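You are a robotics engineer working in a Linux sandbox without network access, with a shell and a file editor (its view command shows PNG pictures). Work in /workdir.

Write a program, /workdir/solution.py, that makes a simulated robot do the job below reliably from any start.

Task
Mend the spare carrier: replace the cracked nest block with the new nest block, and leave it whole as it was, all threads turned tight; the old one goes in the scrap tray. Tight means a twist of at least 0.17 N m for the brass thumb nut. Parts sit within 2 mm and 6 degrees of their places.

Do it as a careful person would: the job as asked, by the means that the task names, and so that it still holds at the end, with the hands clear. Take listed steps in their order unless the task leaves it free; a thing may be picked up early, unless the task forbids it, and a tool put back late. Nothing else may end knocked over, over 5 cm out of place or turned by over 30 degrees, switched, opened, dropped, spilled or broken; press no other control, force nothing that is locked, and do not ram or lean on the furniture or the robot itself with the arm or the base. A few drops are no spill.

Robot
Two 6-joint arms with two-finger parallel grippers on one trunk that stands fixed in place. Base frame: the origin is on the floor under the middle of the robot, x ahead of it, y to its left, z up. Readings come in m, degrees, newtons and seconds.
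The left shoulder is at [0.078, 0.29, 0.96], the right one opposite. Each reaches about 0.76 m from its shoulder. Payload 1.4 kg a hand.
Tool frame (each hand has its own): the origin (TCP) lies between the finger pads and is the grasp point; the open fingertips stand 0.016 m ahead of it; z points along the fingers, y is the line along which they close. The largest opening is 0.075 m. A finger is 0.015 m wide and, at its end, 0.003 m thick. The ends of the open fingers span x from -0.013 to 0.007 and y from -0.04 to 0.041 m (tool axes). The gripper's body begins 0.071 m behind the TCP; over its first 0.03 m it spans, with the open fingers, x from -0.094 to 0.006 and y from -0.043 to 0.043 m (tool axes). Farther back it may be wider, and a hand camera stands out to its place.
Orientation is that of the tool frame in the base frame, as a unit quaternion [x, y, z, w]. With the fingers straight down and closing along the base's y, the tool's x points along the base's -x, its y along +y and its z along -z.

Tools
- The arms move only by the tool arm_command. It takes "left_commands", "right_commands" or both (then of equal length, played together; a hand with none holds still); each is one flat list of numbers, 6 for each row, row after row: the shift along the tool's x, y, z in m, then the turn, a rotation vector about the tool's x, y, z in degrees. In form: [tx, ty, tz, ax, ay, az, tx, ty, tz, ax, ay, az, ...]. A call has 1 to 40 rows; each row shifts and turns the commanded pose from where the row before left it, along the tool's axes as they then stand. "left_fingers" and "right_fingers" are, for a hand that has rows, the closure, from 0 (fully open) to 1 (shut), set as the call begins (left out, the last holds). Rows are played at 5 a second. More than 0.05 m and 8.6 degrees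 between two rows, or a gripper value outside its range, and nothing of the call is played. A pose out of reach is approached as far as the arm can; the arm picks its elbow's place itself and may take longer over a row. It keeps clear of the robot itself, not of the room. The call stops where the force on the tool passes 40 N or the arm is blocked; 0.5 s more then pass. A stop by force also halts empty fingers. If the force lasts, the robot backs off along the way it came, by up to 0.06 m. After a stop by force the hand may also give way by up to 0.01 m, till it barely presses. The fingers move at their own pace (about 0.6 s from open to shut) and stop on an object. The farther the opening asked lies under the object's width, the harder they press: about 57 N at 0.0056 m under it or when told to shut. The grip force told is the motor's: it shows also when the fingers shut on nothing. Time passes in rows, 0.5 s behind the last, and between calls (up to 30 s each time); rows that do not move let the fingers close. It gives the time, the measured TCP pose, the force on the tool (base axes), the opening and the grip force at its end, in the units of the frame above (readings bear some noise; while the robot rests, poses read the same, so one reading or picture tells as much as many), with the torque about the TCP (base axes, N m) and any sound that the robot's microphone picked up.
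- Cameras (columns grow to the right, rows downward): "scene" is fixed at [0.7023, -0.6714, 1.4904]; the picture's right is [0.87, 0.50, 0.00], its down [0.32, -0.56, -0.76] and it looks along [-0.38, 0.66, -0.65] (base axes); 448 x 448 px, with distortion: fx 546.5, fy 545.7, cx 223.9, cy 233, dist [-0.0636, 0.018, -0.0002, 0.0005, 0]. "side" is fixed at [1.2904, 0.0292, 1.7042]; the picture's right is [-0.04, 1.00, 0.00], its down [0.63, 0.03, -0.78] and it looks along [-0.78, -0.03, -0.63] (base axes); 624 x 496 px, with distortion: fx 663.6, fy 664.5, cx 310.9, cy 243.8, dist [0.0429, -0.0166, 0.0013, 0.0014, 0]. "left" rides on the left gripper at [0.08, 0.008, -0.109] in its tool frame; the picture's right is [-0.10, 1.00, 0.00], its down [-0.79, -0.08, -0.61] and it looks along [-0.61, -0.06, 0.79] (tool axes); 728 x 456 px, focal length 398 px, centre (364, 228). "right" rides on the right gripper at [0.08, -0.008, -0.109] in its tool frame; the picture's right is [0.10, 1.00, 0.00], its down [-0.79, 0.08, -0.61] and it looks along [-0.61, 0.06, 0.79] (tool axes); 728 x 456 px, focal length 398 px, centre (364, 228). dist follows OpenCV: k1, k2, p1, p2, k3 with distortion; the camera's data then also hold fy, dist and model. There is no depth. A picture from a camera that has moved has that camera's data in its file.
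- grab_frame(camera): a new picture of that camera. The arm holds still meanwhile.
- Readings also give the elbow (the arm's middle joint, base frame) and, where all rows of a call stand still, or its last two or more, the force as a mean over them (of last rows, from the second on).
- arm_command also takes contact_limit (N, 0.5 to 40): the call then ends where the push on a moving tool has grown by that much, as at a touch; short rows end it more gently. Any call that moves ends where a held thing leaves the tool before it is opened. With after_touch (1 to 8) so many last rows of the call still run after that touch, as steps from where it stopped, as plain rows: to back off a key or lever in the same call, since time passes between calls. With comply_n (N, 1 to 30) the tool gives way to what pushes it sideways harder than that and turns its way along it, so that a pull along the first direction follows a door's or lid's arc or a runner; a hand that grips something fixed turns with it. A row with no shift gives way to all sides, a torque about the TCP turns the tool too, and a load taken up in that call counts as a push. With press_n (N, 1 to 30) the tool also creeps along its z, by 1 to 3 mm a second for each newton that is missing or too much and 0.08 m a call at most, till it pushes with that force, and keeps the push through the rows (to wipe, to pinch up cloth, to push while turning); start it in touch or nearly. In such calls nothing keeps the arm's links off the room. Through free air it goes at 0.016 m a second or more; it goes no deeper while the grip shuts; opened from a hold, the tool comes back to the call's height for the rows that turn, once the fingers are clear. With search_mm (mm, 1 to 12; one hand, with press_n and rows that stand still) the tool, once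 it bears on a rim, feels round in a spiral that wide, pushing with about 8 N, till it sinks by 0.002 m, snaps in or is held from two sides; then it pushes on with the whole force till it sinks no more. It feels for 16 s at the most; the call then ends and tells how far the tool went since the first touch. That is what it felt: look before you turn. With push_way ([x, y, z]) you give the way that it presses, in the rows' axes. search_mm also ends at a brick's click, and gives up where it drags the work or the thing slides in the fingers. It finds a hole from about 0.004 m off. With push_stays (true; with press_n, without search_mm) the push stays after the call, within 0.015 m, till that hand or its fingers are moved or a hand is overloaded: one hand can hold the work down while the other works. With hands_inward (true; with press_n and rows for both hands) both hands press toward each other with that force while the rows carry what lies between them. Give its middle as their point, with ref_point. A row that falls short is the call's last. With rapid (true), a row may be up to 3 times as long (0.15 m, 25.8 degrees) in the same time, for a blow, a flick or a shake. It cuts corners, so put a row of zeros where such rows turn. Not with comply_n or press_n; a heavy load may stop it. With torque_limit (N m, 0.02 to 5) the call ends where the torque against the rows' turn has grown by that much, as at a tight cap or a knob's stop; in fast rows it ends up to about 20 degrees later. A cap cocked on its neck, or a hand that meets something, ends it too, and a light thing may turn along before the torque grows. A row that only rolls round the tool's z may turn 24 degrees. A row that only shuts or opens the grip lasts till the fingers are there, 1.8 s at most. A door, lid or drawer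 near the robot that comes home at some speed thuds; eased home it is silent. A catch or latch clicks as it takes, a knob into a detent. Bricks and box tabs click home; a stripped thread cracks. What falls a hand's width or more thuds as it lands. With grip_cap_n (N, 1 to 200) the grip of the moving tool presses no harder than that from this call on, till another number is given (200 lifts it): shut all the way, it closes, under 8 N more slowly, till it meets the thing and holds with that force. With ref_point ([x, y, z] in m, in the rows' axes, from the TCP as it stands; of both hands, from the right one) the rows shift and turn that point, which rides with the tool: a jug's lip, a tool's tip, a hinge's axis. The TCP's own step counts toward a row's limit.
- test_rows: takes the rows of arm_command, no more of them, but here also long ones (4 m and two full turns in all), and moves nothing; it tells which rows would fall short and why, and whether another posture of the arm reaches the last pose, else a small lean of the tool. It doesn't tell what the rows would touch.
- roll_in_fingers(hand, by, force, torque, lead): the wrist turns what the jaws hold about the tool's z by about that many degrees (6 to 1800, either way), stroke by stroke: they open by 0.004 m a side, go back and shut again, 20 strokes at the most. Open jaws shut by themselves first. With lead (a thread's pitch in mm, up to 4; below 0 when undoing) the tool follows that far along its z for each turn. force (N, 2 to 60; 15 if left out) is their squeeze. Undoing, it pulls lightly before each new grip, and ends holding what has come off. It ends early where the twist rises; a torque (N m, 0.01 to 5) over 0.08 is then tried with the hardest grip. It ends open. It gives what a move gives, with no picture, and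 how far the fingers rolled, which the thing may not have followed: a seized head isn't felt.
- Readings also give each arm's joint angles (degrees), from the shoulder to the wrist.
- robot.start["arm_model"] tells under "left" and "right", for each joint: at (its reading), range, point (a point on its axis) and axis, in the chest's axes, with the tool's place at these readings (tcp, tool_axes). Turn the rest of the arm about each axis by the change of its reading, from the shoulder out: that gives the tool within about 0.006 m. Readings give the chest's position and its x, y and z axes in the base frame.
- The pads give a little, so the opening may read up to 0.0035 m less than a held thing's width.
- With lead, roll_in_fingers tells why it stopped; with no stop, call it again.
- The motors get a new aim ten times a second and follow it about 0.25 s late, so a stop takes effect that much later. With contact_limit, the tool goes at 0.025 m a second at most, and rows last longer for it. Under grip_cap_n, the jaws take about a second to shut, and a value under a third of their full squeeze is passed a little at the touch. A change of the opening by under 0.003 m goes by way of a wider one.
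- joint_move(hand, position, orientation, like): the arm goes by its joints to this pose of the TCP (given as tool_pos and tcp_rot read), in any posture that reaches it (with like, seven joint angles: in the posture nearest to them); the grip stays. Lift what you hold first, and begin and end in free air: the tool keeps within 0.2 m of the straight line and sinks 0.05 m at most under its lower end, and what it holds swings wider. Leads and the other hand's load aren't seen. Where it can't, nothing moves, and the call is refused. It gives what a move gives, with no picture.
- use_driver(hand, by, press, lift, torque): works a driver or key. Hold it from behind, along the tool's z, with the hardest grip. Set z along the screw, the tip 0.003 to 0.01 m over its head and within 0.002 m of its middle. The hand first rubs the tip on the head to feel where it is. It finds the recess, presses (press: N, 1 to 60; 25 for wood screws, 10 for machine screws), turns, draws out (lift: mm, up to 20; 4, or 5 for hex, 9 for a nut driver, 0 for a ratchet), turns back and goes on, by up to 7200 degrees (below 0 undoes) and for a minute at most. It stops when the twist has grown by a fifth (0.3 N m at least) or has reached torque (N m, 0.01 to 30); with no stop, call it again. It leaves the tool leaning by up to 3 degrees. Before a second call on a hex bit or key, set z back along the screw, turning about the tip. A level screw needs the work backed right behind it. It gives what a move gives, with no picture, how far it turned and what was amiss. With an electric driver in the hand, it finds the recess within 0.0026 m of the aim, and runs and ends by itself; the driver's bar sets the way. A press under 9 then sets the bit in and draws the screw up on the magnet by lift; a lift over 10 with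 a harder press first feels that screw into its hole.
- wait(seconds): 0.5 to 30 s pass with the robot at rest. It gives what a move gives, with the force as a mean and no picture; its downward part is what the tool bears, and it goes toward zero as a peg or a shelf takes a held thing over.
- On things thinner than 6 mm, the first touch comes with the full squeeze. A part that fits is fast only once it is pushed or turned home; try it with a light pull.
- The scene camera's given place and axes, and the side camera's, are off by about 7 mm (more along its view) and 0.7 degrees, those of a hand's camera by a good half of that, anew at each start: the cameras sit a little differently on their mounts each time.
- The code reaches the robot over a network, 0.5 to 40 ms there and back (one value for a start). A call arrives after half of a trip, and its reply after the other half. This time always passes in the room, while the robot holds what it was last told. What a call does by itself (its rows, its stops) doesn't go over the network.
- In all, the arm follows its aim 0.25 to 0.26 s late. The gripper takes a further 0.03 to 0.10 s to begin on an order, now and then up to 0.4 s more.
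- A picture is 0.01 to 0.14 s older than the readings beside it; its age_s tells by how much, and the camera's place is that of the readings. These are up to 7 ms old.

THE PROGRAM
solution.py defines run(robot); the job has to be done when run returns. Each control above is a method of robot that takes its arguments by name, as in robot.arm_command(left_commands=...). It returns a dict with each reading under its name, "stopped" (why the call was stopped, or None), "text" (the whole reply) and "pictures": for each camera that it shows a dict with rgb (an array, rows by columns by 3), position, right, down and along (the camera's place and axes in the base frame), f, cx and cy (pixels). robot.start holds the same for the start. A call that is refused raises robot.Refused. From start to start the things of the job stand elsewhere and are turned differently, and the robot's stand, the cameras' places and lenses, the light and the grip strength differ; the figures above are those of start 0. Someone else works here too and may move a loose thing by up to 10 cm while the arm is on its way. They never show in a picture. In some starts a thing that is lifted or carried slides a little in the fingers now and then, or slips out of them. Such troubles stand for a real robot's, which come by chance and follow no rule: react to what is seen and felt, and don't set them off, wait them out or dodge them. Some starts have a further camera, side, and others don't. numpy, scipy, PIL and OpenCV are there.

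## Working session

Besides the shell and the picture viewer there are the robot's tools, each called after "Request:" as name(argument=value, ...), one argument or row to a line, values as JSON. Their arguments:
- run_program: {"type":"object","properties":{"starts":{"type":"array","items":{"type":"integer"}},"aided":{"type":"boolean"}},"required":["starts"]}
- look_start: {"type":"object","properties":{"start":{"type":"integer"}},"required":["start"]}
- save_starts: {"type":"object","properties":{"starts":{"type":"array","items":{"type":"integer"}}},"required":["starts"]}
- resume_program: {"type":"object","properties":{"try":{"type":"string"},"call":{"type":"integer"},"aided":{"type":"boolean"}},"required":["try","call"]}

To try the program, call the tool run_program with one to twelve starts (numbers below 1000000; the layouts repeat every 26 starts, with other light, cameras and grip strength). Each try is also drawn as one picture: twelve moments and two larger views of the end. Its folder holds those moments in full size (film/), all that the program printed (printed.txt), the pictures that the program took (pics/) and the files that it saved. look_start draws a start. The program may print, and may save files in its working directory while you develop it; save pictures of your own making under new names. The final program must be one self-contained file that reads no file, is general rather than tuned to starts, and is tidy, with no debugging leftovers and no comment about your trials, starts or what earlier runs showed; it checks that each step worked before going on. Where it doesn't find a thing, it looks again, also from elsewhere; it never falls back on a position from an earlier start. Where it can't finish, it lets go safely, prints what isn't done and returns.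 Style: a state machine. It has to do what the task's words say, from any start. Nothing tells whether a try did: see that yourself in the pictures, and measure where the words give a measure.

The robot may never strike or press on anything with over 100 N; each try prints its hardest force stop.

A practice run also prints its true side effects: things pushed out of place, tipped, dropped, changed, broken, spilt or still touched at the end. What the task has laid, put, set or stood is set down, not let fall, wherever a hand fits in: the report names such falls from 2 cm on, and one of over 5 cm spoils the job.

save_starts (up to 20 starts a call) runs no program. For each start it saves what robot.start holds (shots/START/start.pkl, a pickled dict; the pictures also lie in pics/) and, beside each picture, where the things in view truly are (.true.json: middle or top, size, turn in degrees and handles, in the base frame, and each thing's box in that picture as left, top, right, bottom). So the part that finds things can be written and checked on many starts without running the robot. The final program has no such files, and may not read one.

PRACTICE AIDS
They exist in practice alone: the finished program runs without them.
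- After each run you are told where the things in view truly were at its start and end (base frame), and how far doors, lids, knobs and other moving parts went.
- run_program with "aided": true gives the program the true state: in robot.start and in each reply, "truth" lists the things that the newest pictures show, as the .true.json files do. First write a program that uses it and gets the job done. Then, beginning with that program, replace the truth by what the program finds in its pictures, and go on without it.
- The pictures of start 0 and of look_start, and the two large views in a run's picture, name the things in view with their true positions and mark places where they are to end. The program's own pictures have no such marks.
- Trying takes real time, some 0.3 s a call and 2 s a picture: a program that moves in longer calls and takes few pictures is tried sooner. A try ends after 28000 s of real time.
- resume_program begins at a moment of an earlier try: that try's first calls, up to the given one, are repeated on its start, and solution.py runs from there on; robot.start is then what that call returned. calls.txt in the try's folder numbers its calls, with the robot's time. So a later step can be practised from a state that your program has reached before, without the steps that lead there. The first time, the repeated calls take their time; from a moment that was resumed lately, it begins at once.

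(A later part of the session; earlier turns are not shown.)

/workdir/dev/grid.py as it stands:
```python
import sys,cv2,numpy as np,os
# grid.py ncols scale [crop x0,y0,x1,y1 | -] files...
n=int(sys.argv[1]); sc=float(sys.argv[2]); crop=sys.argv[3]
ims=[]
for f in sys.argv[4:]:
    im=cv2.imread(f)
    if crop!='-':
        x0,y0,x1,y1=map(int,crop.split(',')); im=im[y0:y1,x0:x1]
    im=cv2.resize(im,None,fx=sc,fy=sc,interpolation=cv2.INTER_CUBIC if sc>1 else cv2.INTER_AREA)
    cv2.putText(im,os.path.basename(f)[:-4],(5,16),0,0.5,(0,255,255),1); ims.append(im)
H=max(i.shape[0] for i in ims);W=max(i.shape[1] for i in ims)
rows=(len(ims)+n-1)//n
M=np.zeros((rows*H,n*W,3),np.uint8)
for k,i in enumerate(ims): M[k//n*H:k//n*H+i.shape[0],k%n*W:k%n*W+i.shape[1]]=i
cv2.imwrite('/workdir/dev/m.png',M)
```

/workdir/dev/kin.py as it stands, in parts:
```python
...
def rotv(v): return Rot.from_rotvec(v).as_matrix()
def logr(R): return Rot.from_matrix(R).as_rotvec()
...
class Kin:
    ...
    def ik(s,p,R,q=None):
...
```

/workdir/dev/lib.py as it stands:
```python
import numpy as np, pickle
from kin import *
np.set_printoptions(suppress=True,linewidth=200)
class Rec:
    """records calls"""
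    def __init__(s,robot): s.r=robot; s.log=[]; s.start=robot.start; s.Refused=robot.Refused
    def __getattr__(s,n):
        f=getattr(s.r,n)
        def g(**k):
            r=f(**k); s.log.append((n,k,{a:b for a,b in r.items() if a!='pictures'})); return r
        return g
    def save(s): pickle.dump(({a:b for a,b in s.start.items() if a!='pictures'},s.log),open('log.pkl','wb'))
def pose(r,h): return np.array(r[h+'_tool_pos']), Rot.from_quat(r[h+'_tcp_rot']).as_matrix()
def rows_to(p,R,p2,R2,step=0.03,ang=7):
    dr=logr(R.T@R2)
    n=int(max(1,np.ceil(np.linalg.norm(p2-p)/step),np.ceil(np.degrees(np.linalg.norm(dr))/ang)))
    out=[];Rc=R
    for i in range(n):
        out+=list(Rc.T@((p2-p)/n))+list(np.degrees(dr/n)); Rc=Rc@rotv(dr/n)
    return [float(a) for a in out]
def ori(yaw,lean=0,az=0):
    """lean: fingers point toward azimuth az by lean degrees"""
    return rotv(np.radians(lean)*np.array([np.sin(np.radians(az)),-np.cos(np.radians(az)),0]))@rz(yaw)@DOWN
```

View /workdir/runs/005_start1/film.png

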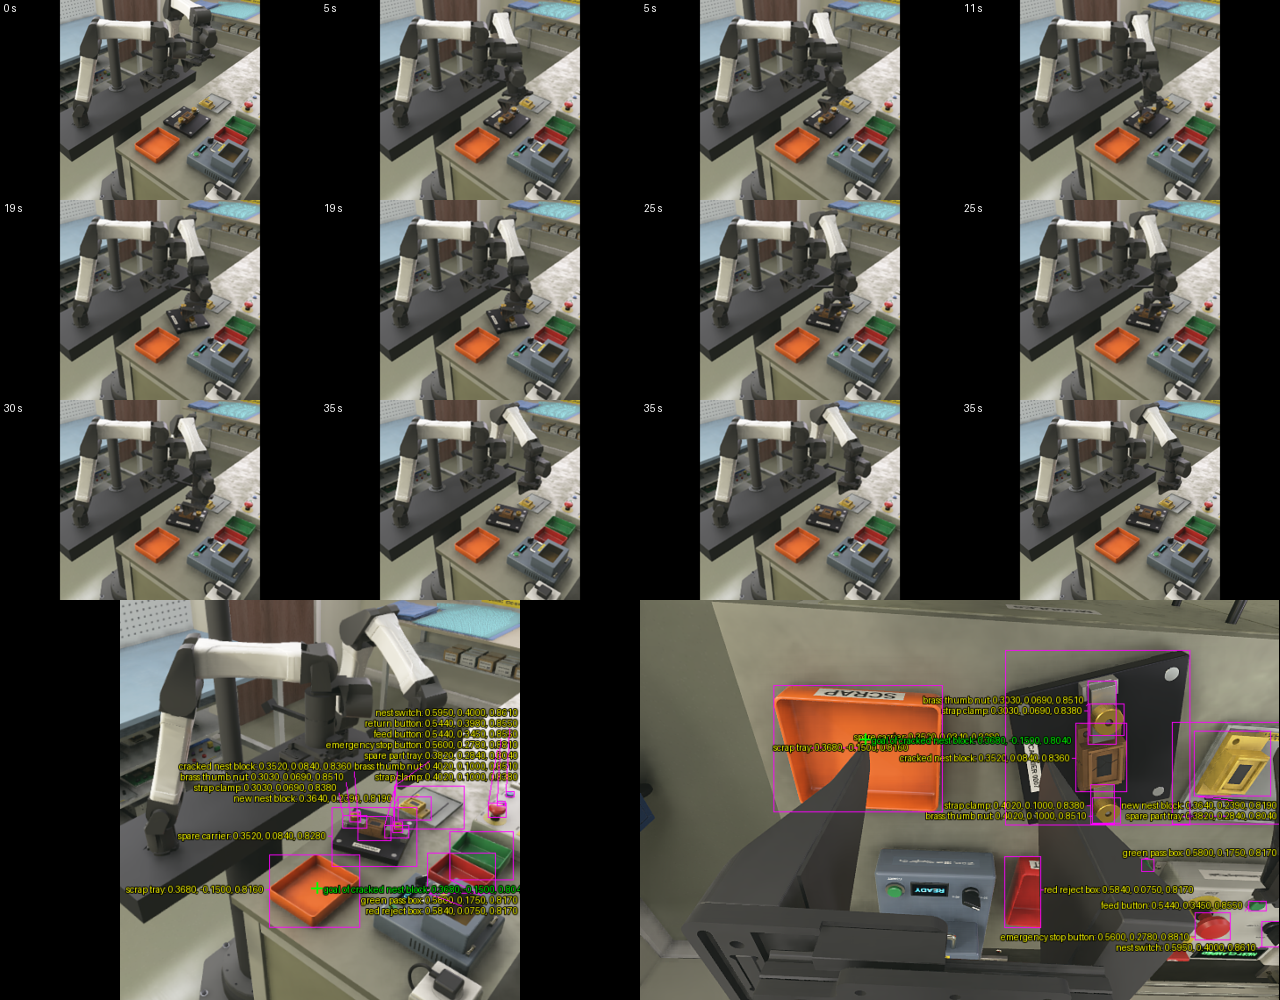

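```bash
cd /workdir; cat > solution.py <<'E'
import sys; sys.path.append('/workdir/dev')
from lib import *
def run(robot):
    robot=Rec(robot); r=robot.start; h='left'
    k=Kin(r,h); cp,cR=pose(r,h)
    c=np.array([t for t in r['truth'] if t['name']=='cracked nest block'][0]['centre'])
    cmds=[]
    p,R=pose(r,'right')
    r=robot.arm_command(right_commands=rows_to(p,R,np.array([0.25,-0.5,1.02]),ori(-30)))
    print(r['text'])
    def go(p,R,f=None):
        nonlocal cp,cR,r
        q=k.ik(p,R)
        if q is None or (q<k.lim[:,0]+.02).any() or (q>k.lim[:,1]-.02).any(): print('skip',q); return False
        kw={} if f is None else {h+'_fingers':f}
        rows=rows_to(cp,cR,p,R)+[0]*6
        t=robot.test_rows(**{h+'_commands':rows})
        if len(cmds)<1: print(t)
        if 'short by' in t['text']: print('skip',t['text']); return False
        r=robot.arm_command(**{h+'_commands':rows},**kw); cp,cR=p,R
        pp,RR=pose(r,h); cmds.append((len(robot.log)-1,p,R))
        print(len(robot.log),np.round((pp-p)*1e3,1),np.round(np.degrees(logr(RR@R.T)),1),r['stopped'],r[h+'_joint angles'])
        assert 'reach' not in r['text'], r['text']
        return True
    try:
      for d,yaw,lean,az in [((0,0,.12),0,0,0),((-.03,0,.08),0,0,0),((0,0,.06),0,0,0),((0,0,.06),0,13,180),((0,0,.06),0,15,0),((0,0,.06),-30,0,0),((0,0,.06),-60,0,0),((0,0,.06),-90,0,0),((0,0,.12),-90,0,0),((0,0,.06),-90,15,90),((0,0,.06),-90,20,-90),((0,-.052,.05),-90,0,0),((0,.052,.05),-90,0,0),((0,0,.06),-120,0,0),((0,0,.06),-140,0,0),((0,0,.06),-60,0,0),((0,0,.06),30,0,0),((0,0,.06),60,0,0),((0,0,.06),70,0,0),((0,.052,.05),45,0,0),((0,.052,.05),0,0,0),((0,-.052,.05),0,0,0),((0,0,.1),0,0,0)]:
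        if go(c+d,ori(yaw,lean,az)): robot.grab_frame(camera=h)
      for f in (0.3,0.6,0.8,1.0):
        go(c+(0,0.15,.1),ori(0),f); robot.grab_frame(camera=h)
    finally:
      robot.save(); pickle.dump(cmds,open('cmds.pkl','wb'))
E
```

```text
(no output)
```

Request:
run_program(
  starts=[1],
  aided=true,
)

```text
start 1: the program ran to its end; ended at 49 s after 82 calls; force stops 0; side effects: none; picture: runs/006_start1/film.png
truly, at the start (base frame, m): new nest block middle [0.364, 0.239, 0.819], turned 179.0 degrees; strap clamp middle [0.368, 0.112, 0.838], turned -90.0 degrees; strap clamp middle [0.368, 0.008, 0.838], turned -90.0 degrees; brass thumb nut middle [0.368, 0.112, 0.851], turned -90.0 degrees; brass thumb nut middle [0.368, 0.008, 0.851], turned -90.0 degrees; cracked nest block middle [0.368, 0.06, 0.836], turned -90.0 degrees; scrap tray top [0.368, -0.15, 0.804], turned -90.0 degrees; scrap tray middle [0.368, -0.15, 0.816], turned -90.0 degrees; spare carrier middle [0.368, 0.06, 0.828], turned -90.0 degrees; spare part tray middle [0.382, 0.284, 0.804], turned -91.0 degrees; timer dial middle [0.544, -0.03, 0.859], turned to -60.0 degrees (shut -60.0, open 60.0); emergency stop button middle [0.56, 0.278, 0.881], slid to 0.0 (shut 0.0, open 0.007); start button middle [0.542, -0.125, 0.853], slid to -0.0 (shut 0.0, open 0.003); feed button middle [0.544, 0.345, 0.855], slid to -0.0 (shut 0.0, open 0.003); green pass box middle [0.58, 0.175, 0.817], turned -88.0 degrees; return button middle [0.544, 0.398, 0.855], slid to -0.0 (shut 0.0, open 0.003)
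truly, at the end (base frame, m): new nest block middle [0.364, 0.239, 0.819], turned 179.0 degrees; strap clamp middle [0.368, 0.112, 0.838], turned -90.0 degrees; strap clamp middle [0.368, 0.008, 0.838], turned -90.0 degrees; brass thumb nut middle [0.368, 0.112, 0.851], turned -90.0 degrees; brass thumb nut middle [0.368, 0.008, 0.851], turned -90.0 degrees; cracked nest block middle [0.368, 0.06, 0.836], turned -90.0 degrees; scrap tray top [0.368, -0.15, 0.804], turned -90.0 degrees; spare part tray middle [0.382, 0.284, 0.804], turned -91.0 degrees; spare carrier middle [0.368, 0.06, 0.828], turned -90.0 degrees; emergency stop button middle [0.56, 0.278, 0.881], slid to 0.0 (shut 0.0, open 0.007); feed button middle [0.544, 0.345, 0.855], slid to -0.0 (shut 0.0, open 0.003); green pass box middle [0.58, 0.175, 0.817], turned -88.0 degrees; return button middle [0.544, 0.398, 0.855], slid to -0.0 (shut 0.0, open 0.003); red reject box middle [0.584, 0.075, 0.817], turned -93.0 degrees; main switch middle [0.65, 0.278, 0.862], turned to 90.0 degrees (shut 0.0, open 90.0); nest switch middle [0.595, 0.4, 0.861], turned to 0.0 degrees (shut 0.0, open 90.0)
truly, parts that move: timer dial turns from -60 (shut) to 60 (open) degrees: -60 at the start, -60 to -60 on the way, -60 at the end; emergency stop button slides from 0 (shut) to 7 (open) mm: 0 at the start, 0 to 0 on the way, 0 at the end; start button slides from 0 (shut) to 3 (open) mm: -0 at the start, -0 to -0 on the way, -0 at the end; feed button slides from 0 (shut) to 3 (open) mm: -0 at the start, -0 to -0 on the way, -0 at the end; return button slides from 0 (shut) to 3 (open) mm: -0 at the start, -0 to -0 on the way, -0 at the end; curing box lid turns from 0 (shut) to 105 (open) degrees: -0 at the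 start, -0 to -0 on the way, -0 at the end; main switch turns from 0 (shut) to 90 (open) degrees: 90 at the start, 90 to 90 on the way, 90 at the end; nest switch turns from 0 (shut) to 90 (open) degrees: 0 at the start, 0 to 0 on the way, 0 at the end
0.584, 0.075, 0.817], 'size': [0.084, 0.115, 0.034], 'yaw': -93.0, 'tilt': 0, 'foot_top_z': [0.8, 0.834]}, {'name': 'scrap tray', 'centre': [0.368, -0.15, 0.816], 'size': [0.15, 0.124, 0.032], 'yaw': -90.0, 'tilt': 0, 'foot_top_z': [0.8, 0.832]}], 'pictures': {}}
3 [3.  3.  0.9] [-0.1 -0.7 -0.5] None [33.9, 35.5, 0.0, 63.1, 80.8, 90.3, 33.4]
6 [ 2.2  2.4 -5.7] [ 1.1  1.  -0.5] None [36.4, 31.7, 0.0, 80.1, 69.7, 90.3, 36.0]
9 [-3.5  2.8  1. ] [0.3 0.1 0.3] None [34.3, 35.5, 0.0, 76.8, 68.0, 90.3, 34.8]
12 [0.9 1.1 2.1] [ 0.3 -1.1  0.2] None [31.8, 47.9, 0.0, 58.7, 83.8, 83.9, 31.5]
15 [-3.2  1.4 -6.3] [ 0.6  1.6 -0.5] None [37.9, 25.6, 0.0, 92.7, 51.3, 98.5, 36.6]
18 [-0.7  0.2  3.9] [-0.2 -1.4  0.5] None [37.3, 36.7, 0.0, 74.0, 68.1, 90.6, 7.9]
21 [2.3 0.5 3.4] [ 0.1 -0.8  1. ] None [40.0, 37.3, 0.0, 73.2, 68.8, 90.5, -19.0]
24 [ 0.6  2.1 -8.5] [1.1 0.6 1.1] None [42.5, 36.2, 0.0, 78.2, 66.9, 90.4, -46.4]
27 [  1.6   1.6 -11.9] [1.1 0.6 0.6] None [42.5, 35.3, 0.0, 66.6, 79.3, 90.4, -46.8]
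30 [ 2.  -0.3 -0.3] [-0.9  0.3 -0.2] None [46.2, 46.2, 0.0, 63.0, 81.3, 99.6, -43.2]
33 [ 0.5  1.7 -4.3] [1.4 0.6 0.4] None [36.2, 23.9, 0.0, 94.9, 50.4, 74.9, -51.8]
36 [ 0.  -3.4  3.5] [-1.4  0.1 -0.6] None [47.4, 43.8, 0.0, 64.5, 70.8, 89.0, -43.2]
39 [-1.5 -1.8 -7. ] [0.6 1.4 0.6] None [37.1, 29.5, 0.0, 90.6, 61.4, 89.6, -52.3]
42 [-1.3  0.7  0.2] [-0.7  0.   0.8] None [44.0, 29.4, 0.0, 86.5, 63.7, 89.5, -75.2]
45 [-0.8  2.  -6.1] [0.6 1.3 1. ] None [44.0, 28.0, 0.0, 90.2, 63.1, 89.5, -95.0]
48 [-1.9 -0.9  5.2] [-0.7 -0.3 -1.1] None [40.3, 36.4, 0.0, 74.2, 68.6, 89.6, -20.8]
51 [-2.2 -1.1 -6.9] [ 0.4  1.3 -1.2] None [32.4, 33.8, 0.0, 81.6, 65.8, 89.7, 61.2]
54 [-1.9 -1.5 -6.5] [ 0.5  1.4 -1.4] None [31.7, 29.0, 0.0, 88.8, 63.5, 89.8, 90.3]
57 [-2.4 -0.7 -6.6] [ 0.5  1.2 -0.9] None [31.7, 27.0, 0.0, 91.9, 62.3, 89.7, 100.8]
60 [ 0.3 -0.7 -6.3] [0.5 1.3 0.7] None [24.8, 26.8, 0.0, 94.6, 60.0, 89.8, 70.5]
63 [-0.8  1.6  2.7] [-0.5 -0.5  1.1] None [27.8, 29.5, 0.0, 88.1, 61.8, 89.8, 28.9]
66 [-0.1  0.   5. ] [-0.9 -0.6 -0.7] None [39.6, 43.4, 0.0, 64.8, 70.6, 89.7, 38.9]
69 [ 4.2 -4.1 -4.3] [-0.3  0.   0.5] None [34.3, 37.0, 0.0, 66.5, 76.4, 89.7, 34.7]
72 [ 1.8 -0.3 -3.1] [0.3 0.8 0.7] None [14.3, 21.9, 0.0, 89.2, 69.7, 90.1, 14.9]
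75 [ 1.8 -0.1 -3.2] [0.3 0.8 0.5] None [14.3, 21.9, 0.0, 89.2, 69.7, 90.1, 14.8]
78 [ 1.7  0.3 -3.5] [0.2 0.9 0.5] None [14.2, 21.9, 0.0, 89.3, 69.7, 90.0, 14.7]
81 [ 1.6  0.3 -3.4] [0.2 0.9 0.5] None [14.2, 21.9, 0.0, 89.4, 69.7, 90.0, 14.6]
```

```bash
cd /workdir/runs/006_start1/pics; grep -o "'text': '[^']*'" ../printed.txt | head -2;  python3 /workdir/dev/grid.py 3 0.85 - $(ls *left.png | sed -n '2p;5p;9p;10p;11p;12p;14p;16p;20p;21p;26p;28p')
```

```text
'text': 'every row is in reach'
```

View /workdir/dev/m.png

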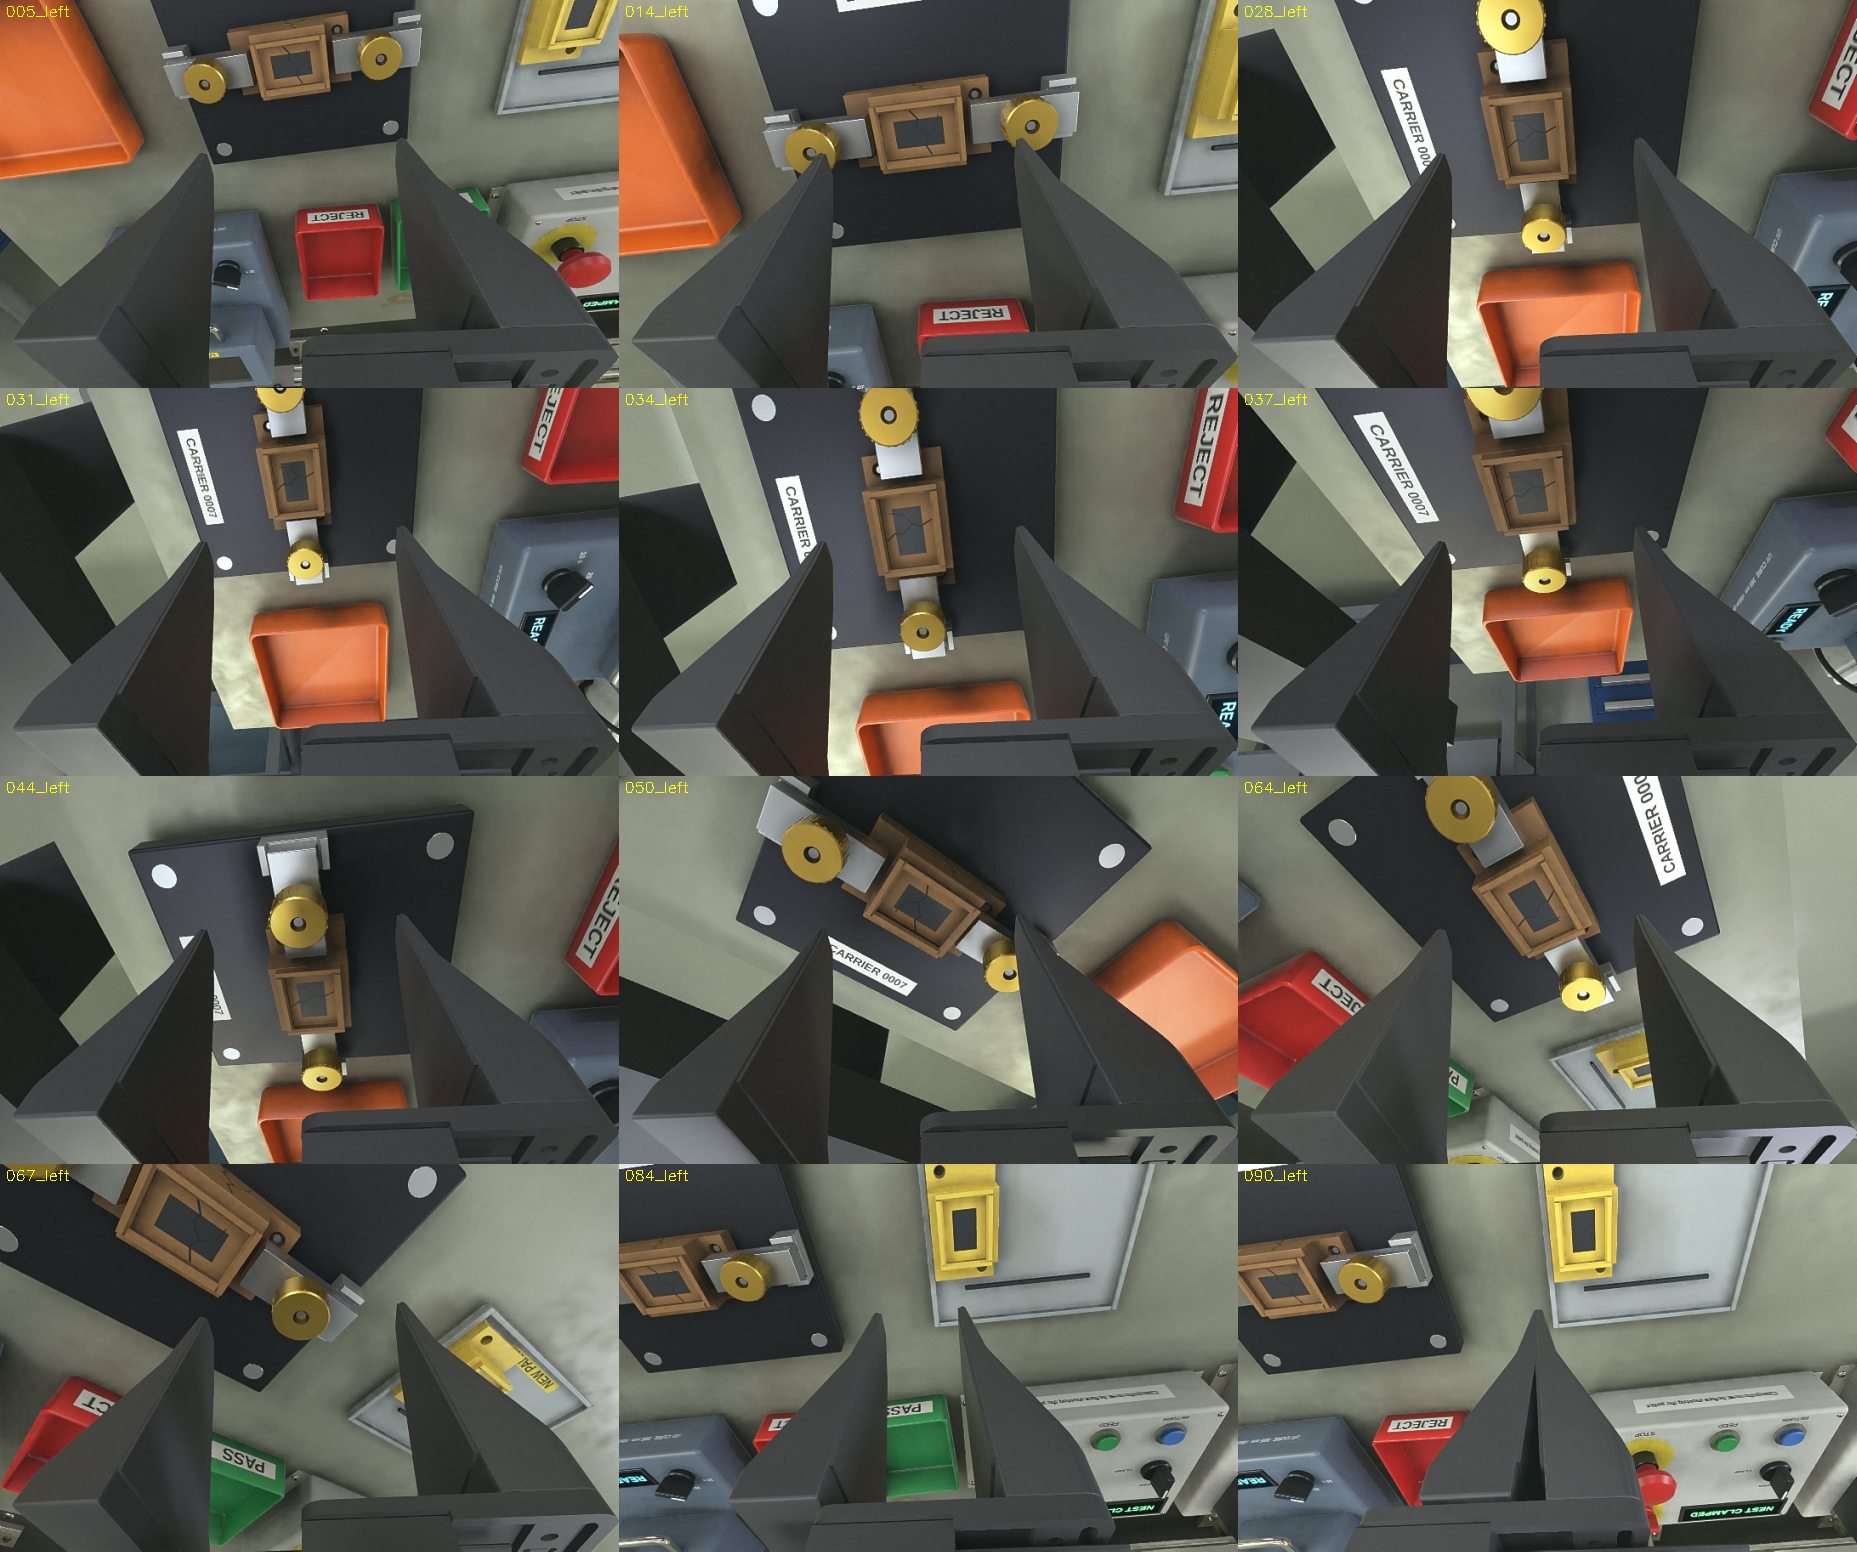

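```bash
cd /workdir; cat > dev/ba.py <<'E'
import sys; sys.path.append('/workdir/dev')
from lib import *
import cv2,json,glob
from scipy.optimize import least_squares
def load(f):
    j=json.load(open(f[:-4]+'.json')); im=cv2.imread(f)
    R=Rot.from_matrix(np.array([j['right'],j['down'],j['along']]).T).as_matrix()
    return im,j,R,np.array(j['position'])
def proj(X,R,t,j):
    c=(X-t)@R; return c[...,:2]/c[...,2:]*j['f']+[j['cx'],j['cy']]
def blobs(im):
    g=cv2.cvtColor(im,cv2.COLOR_BGR2GRAY); out=[]
    n,lab,st,ce=cv2.connectedComponentsWithStats((g>95).astype(np.uint8))
    for i in range(1,n):
        if 80<st[i,4]<1500:
            cs,_=cv2.findContours((lab==i).astype(np.uint8),cv2.RETR_EXTERNAL,cv2.CHAIN_APPROX_NONE)
            if len(cs[0])<8: continue
            e=cv2.fitEllipse(cs[0]); a=np.pi*(e[1][0]+1)*(e[1][1]+1)/4
            if abs(a/st[i,4]-1)<0.08 and e[1][0]/e[1][1]>0.45: out.append(ce[i])
    return np.array(out).reshape(-1,2)
if __name__=='__main__':
    C=np.array([0.368,0.06,0.822])
    D=np.array([[a,b,0] for a in (-1,1) for b in (-1,1)])
    for f in sorted(glob.glob('runs/006_start1/pics/*left.png'))[1:24]:
        im,j,R,t=load(f); b=blobs(im); p=proj(C+D*0.067,R,t,j)
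        m=[(k,b[np.argmin(np.linalg.norm(b-p[k],axis=1))]) for k in range(4) if len(b) and np.linalg.norm(b-p[k],axis=1).min()<45]
        print(f[-12:],[(k,np.round(x-p[k]).tolist()) for k,x in m])
        if len(m)==4:
            s=least_squares(lambda x:(proj(D*0.067,rotv(x[:3])@R,t-C+x[3:],j)-np.array([a for _,a in m])).ravel(),np.zeros(6))
            print('   ',np.degrees(s.x[:3]).round(2),(s.x[3:]*1e3).round(1),s.fun.round(2))
            R2,t2=rotv(s.x[:3])@R,t-C+s.x[3:]
            g=np.arange(-0.09,0.09,0.0002); X=np.stack([*np.meshgrid(g,g,indexing='ij'),0*g[:,None]+0*g[None]],-1)
            uv=proj(X,R2,t2,j).astype(np.float32)
            o=cv2.remap(im,uv[...,0],uv[...,1],cv2.INTER_CUBIC)
            for k in range(0,900,50): o[k,::4]=(0,255,0); o[::4,k]=(0,255,0)
            cv2.imwrite('dev/rect_'+f[-12:],o)
E
python3 dev/ba.py; ls dev/rect*
```

```text
005_left.png [(2, [-12.0, -8.0]), (3, [-5.0, -16.0])]
008_left.png [(0, [-30.0, -12.0]), (2, [-11.0, -2.0])]
011_left.png []
014_left.png []
018_left.png []
021_left.png [(0, [-28.0, -8.0]), (2, [-7.0, -4.0]), (3, [-2.0, -20.0])]
024_left.png [(0, [-24.0, 1.0]), (2, [-9.0, -3.0]), (3, [-12.0, -21.0])]
028_left.png []
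031_left.png [(0, [-13.0, 2.0])]
034_left.png [(1, [-32.0, -11.0])]
037_left.png []
041_left.png [(0, [-22.0, -4.0]), (2, [-8.0, -16.0])]
044_left.png [(1, [-22.0, -3.0]), (3, [-8.0, -15.0])]
047_left.png [(0, [-9.0, 4.0]), (1, [-23.0, -2.0]), (2, [-5.0, -7.0])]
050_left.png [(0, [-4.0, 5.0]), (1, [-15.0, 1.0]), (2, [-1.0, -10.0])]
054_left.png [(0, [-18.0, -2.0]), (2, [-3.0, -7.0]), (3, [-6.0, -29.0])]
057_left.png [(1, [3.0, -24.0]), (2, [-14.0, 1.0]), (3, [0.0, -6.0])]
061_left.png [(1, [5.0, -14.0]), (2, [-22.0, -3.0]), (3, [-2.0, -4.0])]
064_left.png [(1, [5.0, -11.0]), (2, [-24.0, -6.0]), (3, [-3.0, -4.0])]
067_left.png [(1, [-5.0, -24.0]), (3, [-8.0, -4.0])]
071_left.png [(2, [-19.0, -1.0]), (3, [-9.0, -9.0])]
074_left.png [(2, [-6.0, -7.0]), (3, [6.0, -18.0])]
077_left.png [(2, [-9.0, -5.0])]ls: cannot access 'dev/rect*': No such file or directory
```

```bash
cd /workdir; python3 - <<'E'
import re
s=open('dev/ba.py').read()
s=s.replace("def blobs(im):","def blobs(im):\n    return np.vstack([blobs1(im,t) for t in (70,85,110,140)])\ndef blobs1(im,th):").replace("g>95","g>th").replace("<0.08","<0.14")
open('dev/ba.py','w').write(s)
E
python3 dev/ba.py; ls dev/rect*
```

```text
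005_left.png [(2, [-12.0, -8.0]), (3, [-5.0, -16.0])]
008_left.png [(0, [-30.0, -12.0]), (2, [-11.0, -2.0])]
011_left.png []
014_left.png [(0, [-29.0, -14.0]), (2, [-5.0, -3.0])]
018_left.png []
021_left.png [(0, [-28.0, -8.0]), (2, [-7.0, -4.0]), (3, [-2.0, -20.0])]
024_left.png [(0, [-23.0, 1.0]), (2, [-9.0, -3.0]), (3, [-12.0, -21.0])]
028_left.png []
031_left.png [(0, [-13.0, 2.0]), (2, [-10.0, -5.0])]
034_left.png [(1, [-32.0, -11.0])]
037_left.png [(2, [2.0, -7.0])]
041_left.png [(0, [-22.0, -4.0]), (2, [-8.0, -16.0])]
044_left.png [(0, [-8.0, 7.0]), (1, [-22.0, -3.0]), (3, [-8.0, -15.0])]
047_left.png [(0, [-9.0, 4.0]), (1, [-23.0, -2.0]), (2, [-5.0, -7.0])]
050_left.png [(0, [-4.0, 4.0]), (1, [-15.0, 1.0]), (2, [-1.0, -10.0])]
054_left.png [(0, [-18.0, -2.0]), (2, [-3.0, -7.0]), (3, [-6.0, -29.0])]
057_left.png [(1, [3.0, -24.0]), (2, [-14.0, 1.0]), (3, [0.0, -6.0])]
061_left.png [(1, [5.0, -14.0]), (2, [-22.0, -3.0]), (3, [-2.0, -4.0])]
064_left.png [(1, [5.0, -11.0]), (2, [-24.0, -6.0]), (3, [-3.0, -4.0])]
067_left.png [(1, [-5.0, -24.0]), (2, [-30.0, -1.0]), (3, [-9.0, -4.0])]
071_left.png [(2, [-18.0, -1.0]), (3, [-9.0, -9.0])]
074_left.png [(2, [-6.0, -7.0]), (3, [6.0, -18.0])]
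077_left.png [(2, [-9.0, -5.0])]ls: cannot access 'dev/rect*': No such file or directory
```

```bash
cd /workdir; cat > dev/trk.py <<'E'
import sys; sys.path.append('/workdir/dev')
from lib import *
import cv2,json,glob
def T(R=np.eye(3),p=(0,0,0)):
    M=np.eye(4); M[:3,:3]=R; M[:3,3]=p; return M
inv=np.linalg.inv
def app(M,X): return np.asarray(X)@M[:3,:3].T+M[:3,3]
class View:
    def __init__(s,f):
        j=json.load(open(f[:-4]+'.json')); s.bgr=cv2.imread(f); s.j=j
        s.pose=T(Rot.from_matrix(np.array([j['right'],j['down'],j['along']]).T).as_matrix(),j['position'])
        s.f=j['f']; s.c=np.array([j['cx'],j['cy']])
        s.lab=cv2.GaussianBlur(cv2.cvtColor(s.bgr.astype(np.float32)/255,cv2.COLOR_BGR2Lab),(0,0),0.7)
        s.free=np.ones(s.lab.shape[:2],bool)
    def px(s,X): return X[...,:2]/X[...,2:]*s.f+s.c
class Shape:
    def __init__(s): s.P=[];s.T=[];s.B=[];s.boxes=[];s.cyl=[];s.tag=[];s.cur=''
    def line(s,a,b,bright=(0,0,0),step=2.5,trim=0.8):
        a=np.array(a,float);b=np.array(b,float);L=np.linalg.norm(b-a);t=(b-a)/L
        n=max(2,int(round(L/step)))
        for u in np.linspace(trim,L-trim,n): s.P.append(a+t*u);s.T.append(t);s.B.append(bright);s.tag.append(s.cur)
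    def rect(s,x0,x1,y0,y1,z,bright=0,step=2.5):
        s.line((x0,y0,z),(x0,y1,z),(bright,0,0),step);s.line((x1,y0,z),(x1,y1,z),(-bright,0,0),step)
        s.line((x0,y0,z),(x1,y0,z),(0,bright,0),step);s.line((x0,y1,z),(x1,y1,z),(0,-bright,0),step)
    def circle(s,x,y,z,r,bright=0,n=20):
        for a in np.arange(n)*2*np.pi/n:
            u=np.array([np.cos(a),np.sin(a),0]); s.P.append([x,y,z]+r*u);s.T.append([-u[1],u[0],0]);s.B.append(-bright*u);s.tag.append(s.cur)
    def box(s,x0,x1,y0,y1,z0,z1): s.boxes.append([(x0,y0,z0),(x1,y1,z1)])
    def done(s):
        s.P=np.array(s.P,float).reshape(-1,3)/1000;s.T=np.array(s.T,float);s.B=np.array(s.B,float);s.boxes=np.array(s.boxes,float).reshape(-1,2,3)/1000;s.cyl=np.array(s.cyl,float).reshape(-1,5)/1000;s.tag=np.array(s.tag); return s
    def hides(s,X,eye):
        d=eye-X; L=np.linalg.norm(d,axis=1,keepdims=True); d=d/L; d[np.abs(d)<1e-9]=1e-9
        out=np.zeros(len(X),bool); e=2e-4
        for lo,hi in s.boxes:
            a=(lo+e-X)/d;b=(hi-e-X)/d
            t0=np.minimum(a,b).max(1);t1=np.maximum(a,b).min(1); out|=(t1>t0)&(t1>0)
        for x,y,z0,z1,r in s.cyl:
            o=X[:,:2]-(x,y);A=(d[:,:2]**2).sum(1);Bq=(o*d[:,:2]).sum(1);D=Bq**2-A*((o**2).sum(1)-(r-e)**2)
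            q=np.sqrt(np.maximum(D,0));a=(z0+e-X[:,2])/d[:,2];b=(z1-e-X[:,2])/d[:,2]
            t0=np.maximum((-Bq-q)/A,np.minimum(a,b));t1=np.minimum((-Bq+q)/A,np.maximum(a,b)); out|=(D>0)&(t1>t0)&(t1>0)
        return out
def visible(v,sh,M,others=(),m=3):
    X=app(M,sh.P); uv=v.px(X); H,W=v.free.shape
    ok=(X[:,2]>0.02)&(uv[:,0]>m)&(uv[:,0]<W-1-m)&(uv[:,1]>m)&(uv[:,1]<H-1-m)
    i=np.round(uv[ok]).astype(int); ok[ok]=v.free[i[:,1],i[:,0]]
    for s2,M2 in [(sh,M),*others]:
        Mi=inv(M2); ok&=~s2.hides(app(Mi,X),Mi[:3,3])
    return ok
def measure(v,sh,M,ok,R):
    X=app(M,sh.P[ok]); uv=v.px(X); t=v.px(X+1e-4*sh.T[ok]@M[:3,:3].T)-uv; t/=np.linalg.norm(t,axis=1,keepdims=True)+1e-12
    n=np.c_[-t[:,1],t[:,0]]; pol=np.sign(((v.px(X+1e-4*sh.B[ok]@M[:3,:3].T)-uv)*n).sum(1))
    k=np.arange(-R-1,R+1.01,0.5); prof=0
    for o in (-1.5,0,1.5):
        g=(uv[:,None]+k[None,:,None]*n[:,None]+o*t[:,None]).astype(np.float32)
        prof=prof+cv2.remap(v.lab,g[...,0],g[...,1],cv2.INTER_LINEAR,borderMode=cv2.BORDER_REPLICATE)/3
    d=prof[:,2:]-prof[:,:-2]; k=k[1:-1]; s=np.linalg.norm(d,axis=2)
    s[(d[...,0]*pol[:,None])<0]=0
    peak=(s[:,1:-1]>=s[:,:-2])&(s[:,1:-1]>s[:,2:])&(s[:,1:-1]>1.0)
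    sc=np.where(peak,s[:,1:-1]/(s[:,1:-1]+4)*np.exp(-0.5*(k[1:-1]/(0.8*R))**2),0)
    b=sc.argmax(1)+1; i=np.arange(len(b)); a0,a1,a2=s[i,b-1],s[i,b],s[i,b+1]
    off=k[b]+0.5*np.clip(0.5*(a0-a2)/np.minimum(a0-2*a1+a2,-1e-6),-.5,.5)
    w=np.where(sc.max(1)>0,a1/(a1+4),0)
    return uv+off[:,None]*n,n,w,off
def fit(v,sh,M,radii=(12,8,5,3,2,2),others=()):
    for R in radii:
        ok=visible(v,sh,M,others); tgt,n,w,_=measure(v,sh,M,ok,R)
        for it in range(6):
            X=app(M,sh.P[ok]); r=((tgt-v.px(X))*n).sum(1)
            g=v.f/X[:,2:]*np.c_[n,-(n*X[:,:2]).sum(1)/X[:,2]]
            c=X.mean(0); Jm=np.c_[np.cross(X-c,g),g]
            sc=max(0.5,R*0.5*0.7**it); ww=w/(1+(r/sc)**2)**2
            x=np.linalg.solve(Jm.T@(Jm*ww[:,None])+np.diag([30]*3+[3e3]*3),Jm.T@(ww*r))
            Rr=rotv(x[:3]); M=T(Rr,c-Rr@c+x[3:])@M
    return M,float(((np.abs(r)<0.8)*(w>0.25)).mean()),int(ok.sum())
def draw(v,sh,M,others=(),s=2,im=None):
    if im is None: im=cv2.resize(v.bgr,None,fx=s,fy=s,interpolation=cv2.INTER_CUBIC)
    ok=visible(v,sh,M,others)
    for p in v.px(app(M,sh.P[ok])): cv2.circle(im,tuple(np.round(((p+.5)*s-.5)*16).astype(int).tolist()),14,(0,255,0),-1,cv2.LINE_AA,4)
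    return im
def rectify(v,M,z,x0,x1,y0,y1,res=0.1,grid=5):
    gx=np.arange(x0,x1,res);gy=np.arange(y0,y1,res)
    X=np.stack([*np.meshgrid(gx,gy,indexing='ij'),np.full((len(gx),len(gy)),z)],-1)/1000
    uv=v.px(app(M,X)).astype(np.float32); o=cv2.remap(v.bgr,uv[...,0],uv[...,1],cv2.INTER_CUBIC)
    for x in np.arange(np.ceil(x0/grid)*grid,x1,grid):
        k=int(round((x-x0)/res)); o[k,::6]=(0,255,0); cv2.putText(o,'%g'%x,(0,k),0,.35,(0,255,255))
    for y in np.arange(np.ceil(y0/grid)*grid,y1,grid):
        k=int(round((y-y0)/res)); o[::6,k]=(0,255,0); cv2.putText(o,'%g'%y,(k,10),0,.35,(0,255,255))
    return o
def fingermask(v):
    m=np.ones(v.free.shape,np.uint8)
    cv2.fillPoly(m,[np.array([(232,170),(262,175),(280,205),(280,456),(0,456),(0,385)]),np.array([(460,155),(490,155),(728,370),(728,456),(345,456),(345,385),(475,370),(455,200)])],0); v.free=m>0
E
cat > dev/geo1.py <<'E'
from trk import *
def carrier():
    s=Shape(); s.cur='plate'; s.rect(-80,80,-80,80,0,-1,4); s.box(-80,80,-80,80,-16,0)
    s.cur='dot'
    for a in (-1,1):
        for b in (-1,1): s.circle(67*a,67*b,0,5.5,1)
    for b in (-1,1):
        s.cur='nut'; s.circle(0,52*b,36,12,0,30); s.cyl.append((0,52*b,22,36,12))
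        s.cur='strap'; s.rect(-10,10,52*b-26,52*b+26,22); s.box(-10,10,52*b-26,52*b+26,10,22)
        s.box(-15,15,73*b-7,73*b+7,0,14)
    s.cur='flange'; s.rect(-20,20,-37,37,10); s.box(-20,20,-37,37,0,10); s.box(-20,20,-23,23,10,26)
    return s.done()
if __name__=='__main__':
    sh=carrier(); C=T(p=(0.368,0.06,0.822)); res={}
    corr=T(rotv(np.radians([1.5,-1,1])),(-0.002,-0.001,0))
    for f in sorted(glob.glob('runs/006_start1/pics/*left.png'))[1:24]:
        v=View(f); fingermask(v); best=None
        for a in (0,1.5,3):
          for b in (-3,-1.5,0):
            M=T(rotv(np.radians([a,b,0])))@inv(v.pose)@C
            o=fit(v,sh,M,(20,12,8,5,3,2,2))
            if best is None or o[1]>best[1]: best=o
        M=best[0]; true=C@inv(M); res[f]=M
        print(f[-12:],round(best[1],2),best[2],'rot(base)',np.degrees(logr(true[:3,:3]@v.pose[:3,:3].T)).round(2),'rot(cam)',np.degrees(logr(v.pose[:3,:3].T@true[:3,:3])).round(2),((true-v.pose)[:3,3]*1e3).round(1))
    pickle.dump(res,open('dev/poses6.pkl','wb'))
E
cd /workdir; PYTHONPATH=dev python3 dev/geo1.py
```

```text
Traceback (most recent call last):
  File "/workdir/dev/geo1.py", line 1, in <module>
    from trk import *
  File "/workdir/dev/trk.py", line 3, in <module>
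    import cv2,json,glob
ModuleNotFoundError: No module named 'cv2'
```

```bash
cd /workdir; echo $PYTHONPATH; python3 dev/geo1.py
```

```text
005_left.png 0.86 292 rot(base) [ 1.42 -1.95 -1.53] rot(cam) [-1.79  0.32  2.21] [  6.1   2.4 -10.9]
008_left.png 0.72 223 rot(base) [ 1.57 -1.47 -1.56] rot(cam) [-1.32  0.46  2.26] [  6.4   2.7 -10.1]
011_left.png 0.82 222 rot(base) [ 1.14 -1.91 -1.81] rot(cam) [-1.81 -0.06  2.22] [  5.5   3.4 -11.2]
014_left.png 0.78 230 rot(base) [ 0.8  -2.2  -1.89] rot(cam) [-2.09  0.06  2.17] [  3.9   2.2 -13.3]
018_left.png 0.79 220 rot(base) [ 1.93 -1.6  -1.2 ] rot(cam) [-1.42  0.41  2.35] [ 8.4  2.9 -9.2]
021_left.png 0.71 291 rot(base) [ 1.21 -1.55 -1.63] rot(cam) [-0.58  0.44  2.45] [ 8.5 -3.3 -7.8]
024_left.png 0.74 284 rot(base) [ 1.15 -1.13 -1.4 ] rot(cam) [0.54 0.32 2.04] [ 9.2 -6.5 -6.1]
028_left.png 0.81 193 rot(base) [ 1.72 -0.81 -1.36] rot(cam) [ 1.79 -0.26  1.48] [  6.5 -12.1  -5.6]
031_left.png 0.83 205 rot(base) [ 1.22 -0.85 -1.5 ] rot(cam) [ 1.3  -0.3   1.63] [  6.5 -12.2  -5.6]
034_left.png 0.74 248 rot(base) [ 0.72 -0.06 -1.67] rot(cam) [ 0.77 -0.68  1.5 ] [  8.6 -10.7  -9.3]
037_left.png 0.79 153 rot(base) [ 1.5  -1.18 -1.43] rot(cam) [ 1.57 -0.64  1.68] [  5.7 -13.   -2.1]
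041_left.png 0.79 185 rot(base) [ 0.78 -0.9  -1.75] rot(cam) [ 0.87 -0.47  1.87] [  6.3 -12.1  -6. ]
044_left.png 0.6 269 rot(base) [ 1.24 -0.53 -1.58] rot(cam) [ 1.32 -0.61  1.48] [  5.9 -11.5  -5.3]
047_left.png 0.7 317 rot(base) [ 1.32 -0.53 -1.42] rot(cam) [ 1.37 -1.14  0.92] [  2.6 -14.   -4.7]
050_left.png 0.75 305 rot(base) [ 1.55 -0.32 -1.54] rot(cam) [ 1.19 -1.79  0.51] [ -1.2 -13.8  -6. ]
054_left.png 0.73 288 rot(base) [ 0.98 -1.12 -1.85] rot(cam) [ 0.45 -0.05  2.33] [ 8.4 -8.9 -5.8]
057_left.png 0.7 284 rot(base) [ 1.4  -1.53 -2.05] rot(cam) [-1.99 -0.67  2.03] [  0.7   5.9 -11.3]
061_left.png 0.7 317 rot(base) [ 1.71 -1.56 -1.96] rot(cam) [-2.34 -1.33  1.39] [ -4.7   6.1 -12. ]
064_left.png 0.67 303 rot(base) [ 1.79 -1.51 -1.83] rot(cam) [-2.31 -1.53  1.08] [ -6.1   5.4 -11.7]
067_left.png 0.67 235 rot(base) [ 1.74 -1.42 -1.85] rot(cam) [-2.24 -0.75  1.7 ] [ -2.    5.8 -10.6]
071_left.png 0.8 272 rot(base) [ 1.47 -1.62 -1.23] rot(cam) [-1.49  0.48  1.96] [ 6.6  3.1 -9.5]
074_left.png 0.75 295 rot(base) [ 0.92 -1.89 -1.7 ] rot(cam) [-1.75 -0.2   2.05] [  6.7   3.3 -11.1]
077_left.png 0.87 257 rot(base) [ 0.94 -1.83 -1.83] rot(cam) [-1.73 -0.25  2.13] [  5.3   3.4 -11.7]
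```

```bash
cd /workdir; cat > dev/t.py <<'E'
from trk import *
P=pickle.load(open('dev/poses6.pkl','rb')); d='runs/006_start1/pics/'
def R(n,*a,**k): f=d+'%03d_left.png'%n; return rectify(View(f),P[f],*a,**k)
a=R(8,0,-85,-35,-85,85,0.1); b=R(14,10,-25,25,-85,85,0.1); c=R(14,28,-25,25,-85,85,0.1)
cv2.imwrite('dev/m.png',np.vstack([a,b,c]))
E
python3 dev/t.py
```

```text
(no output)
```

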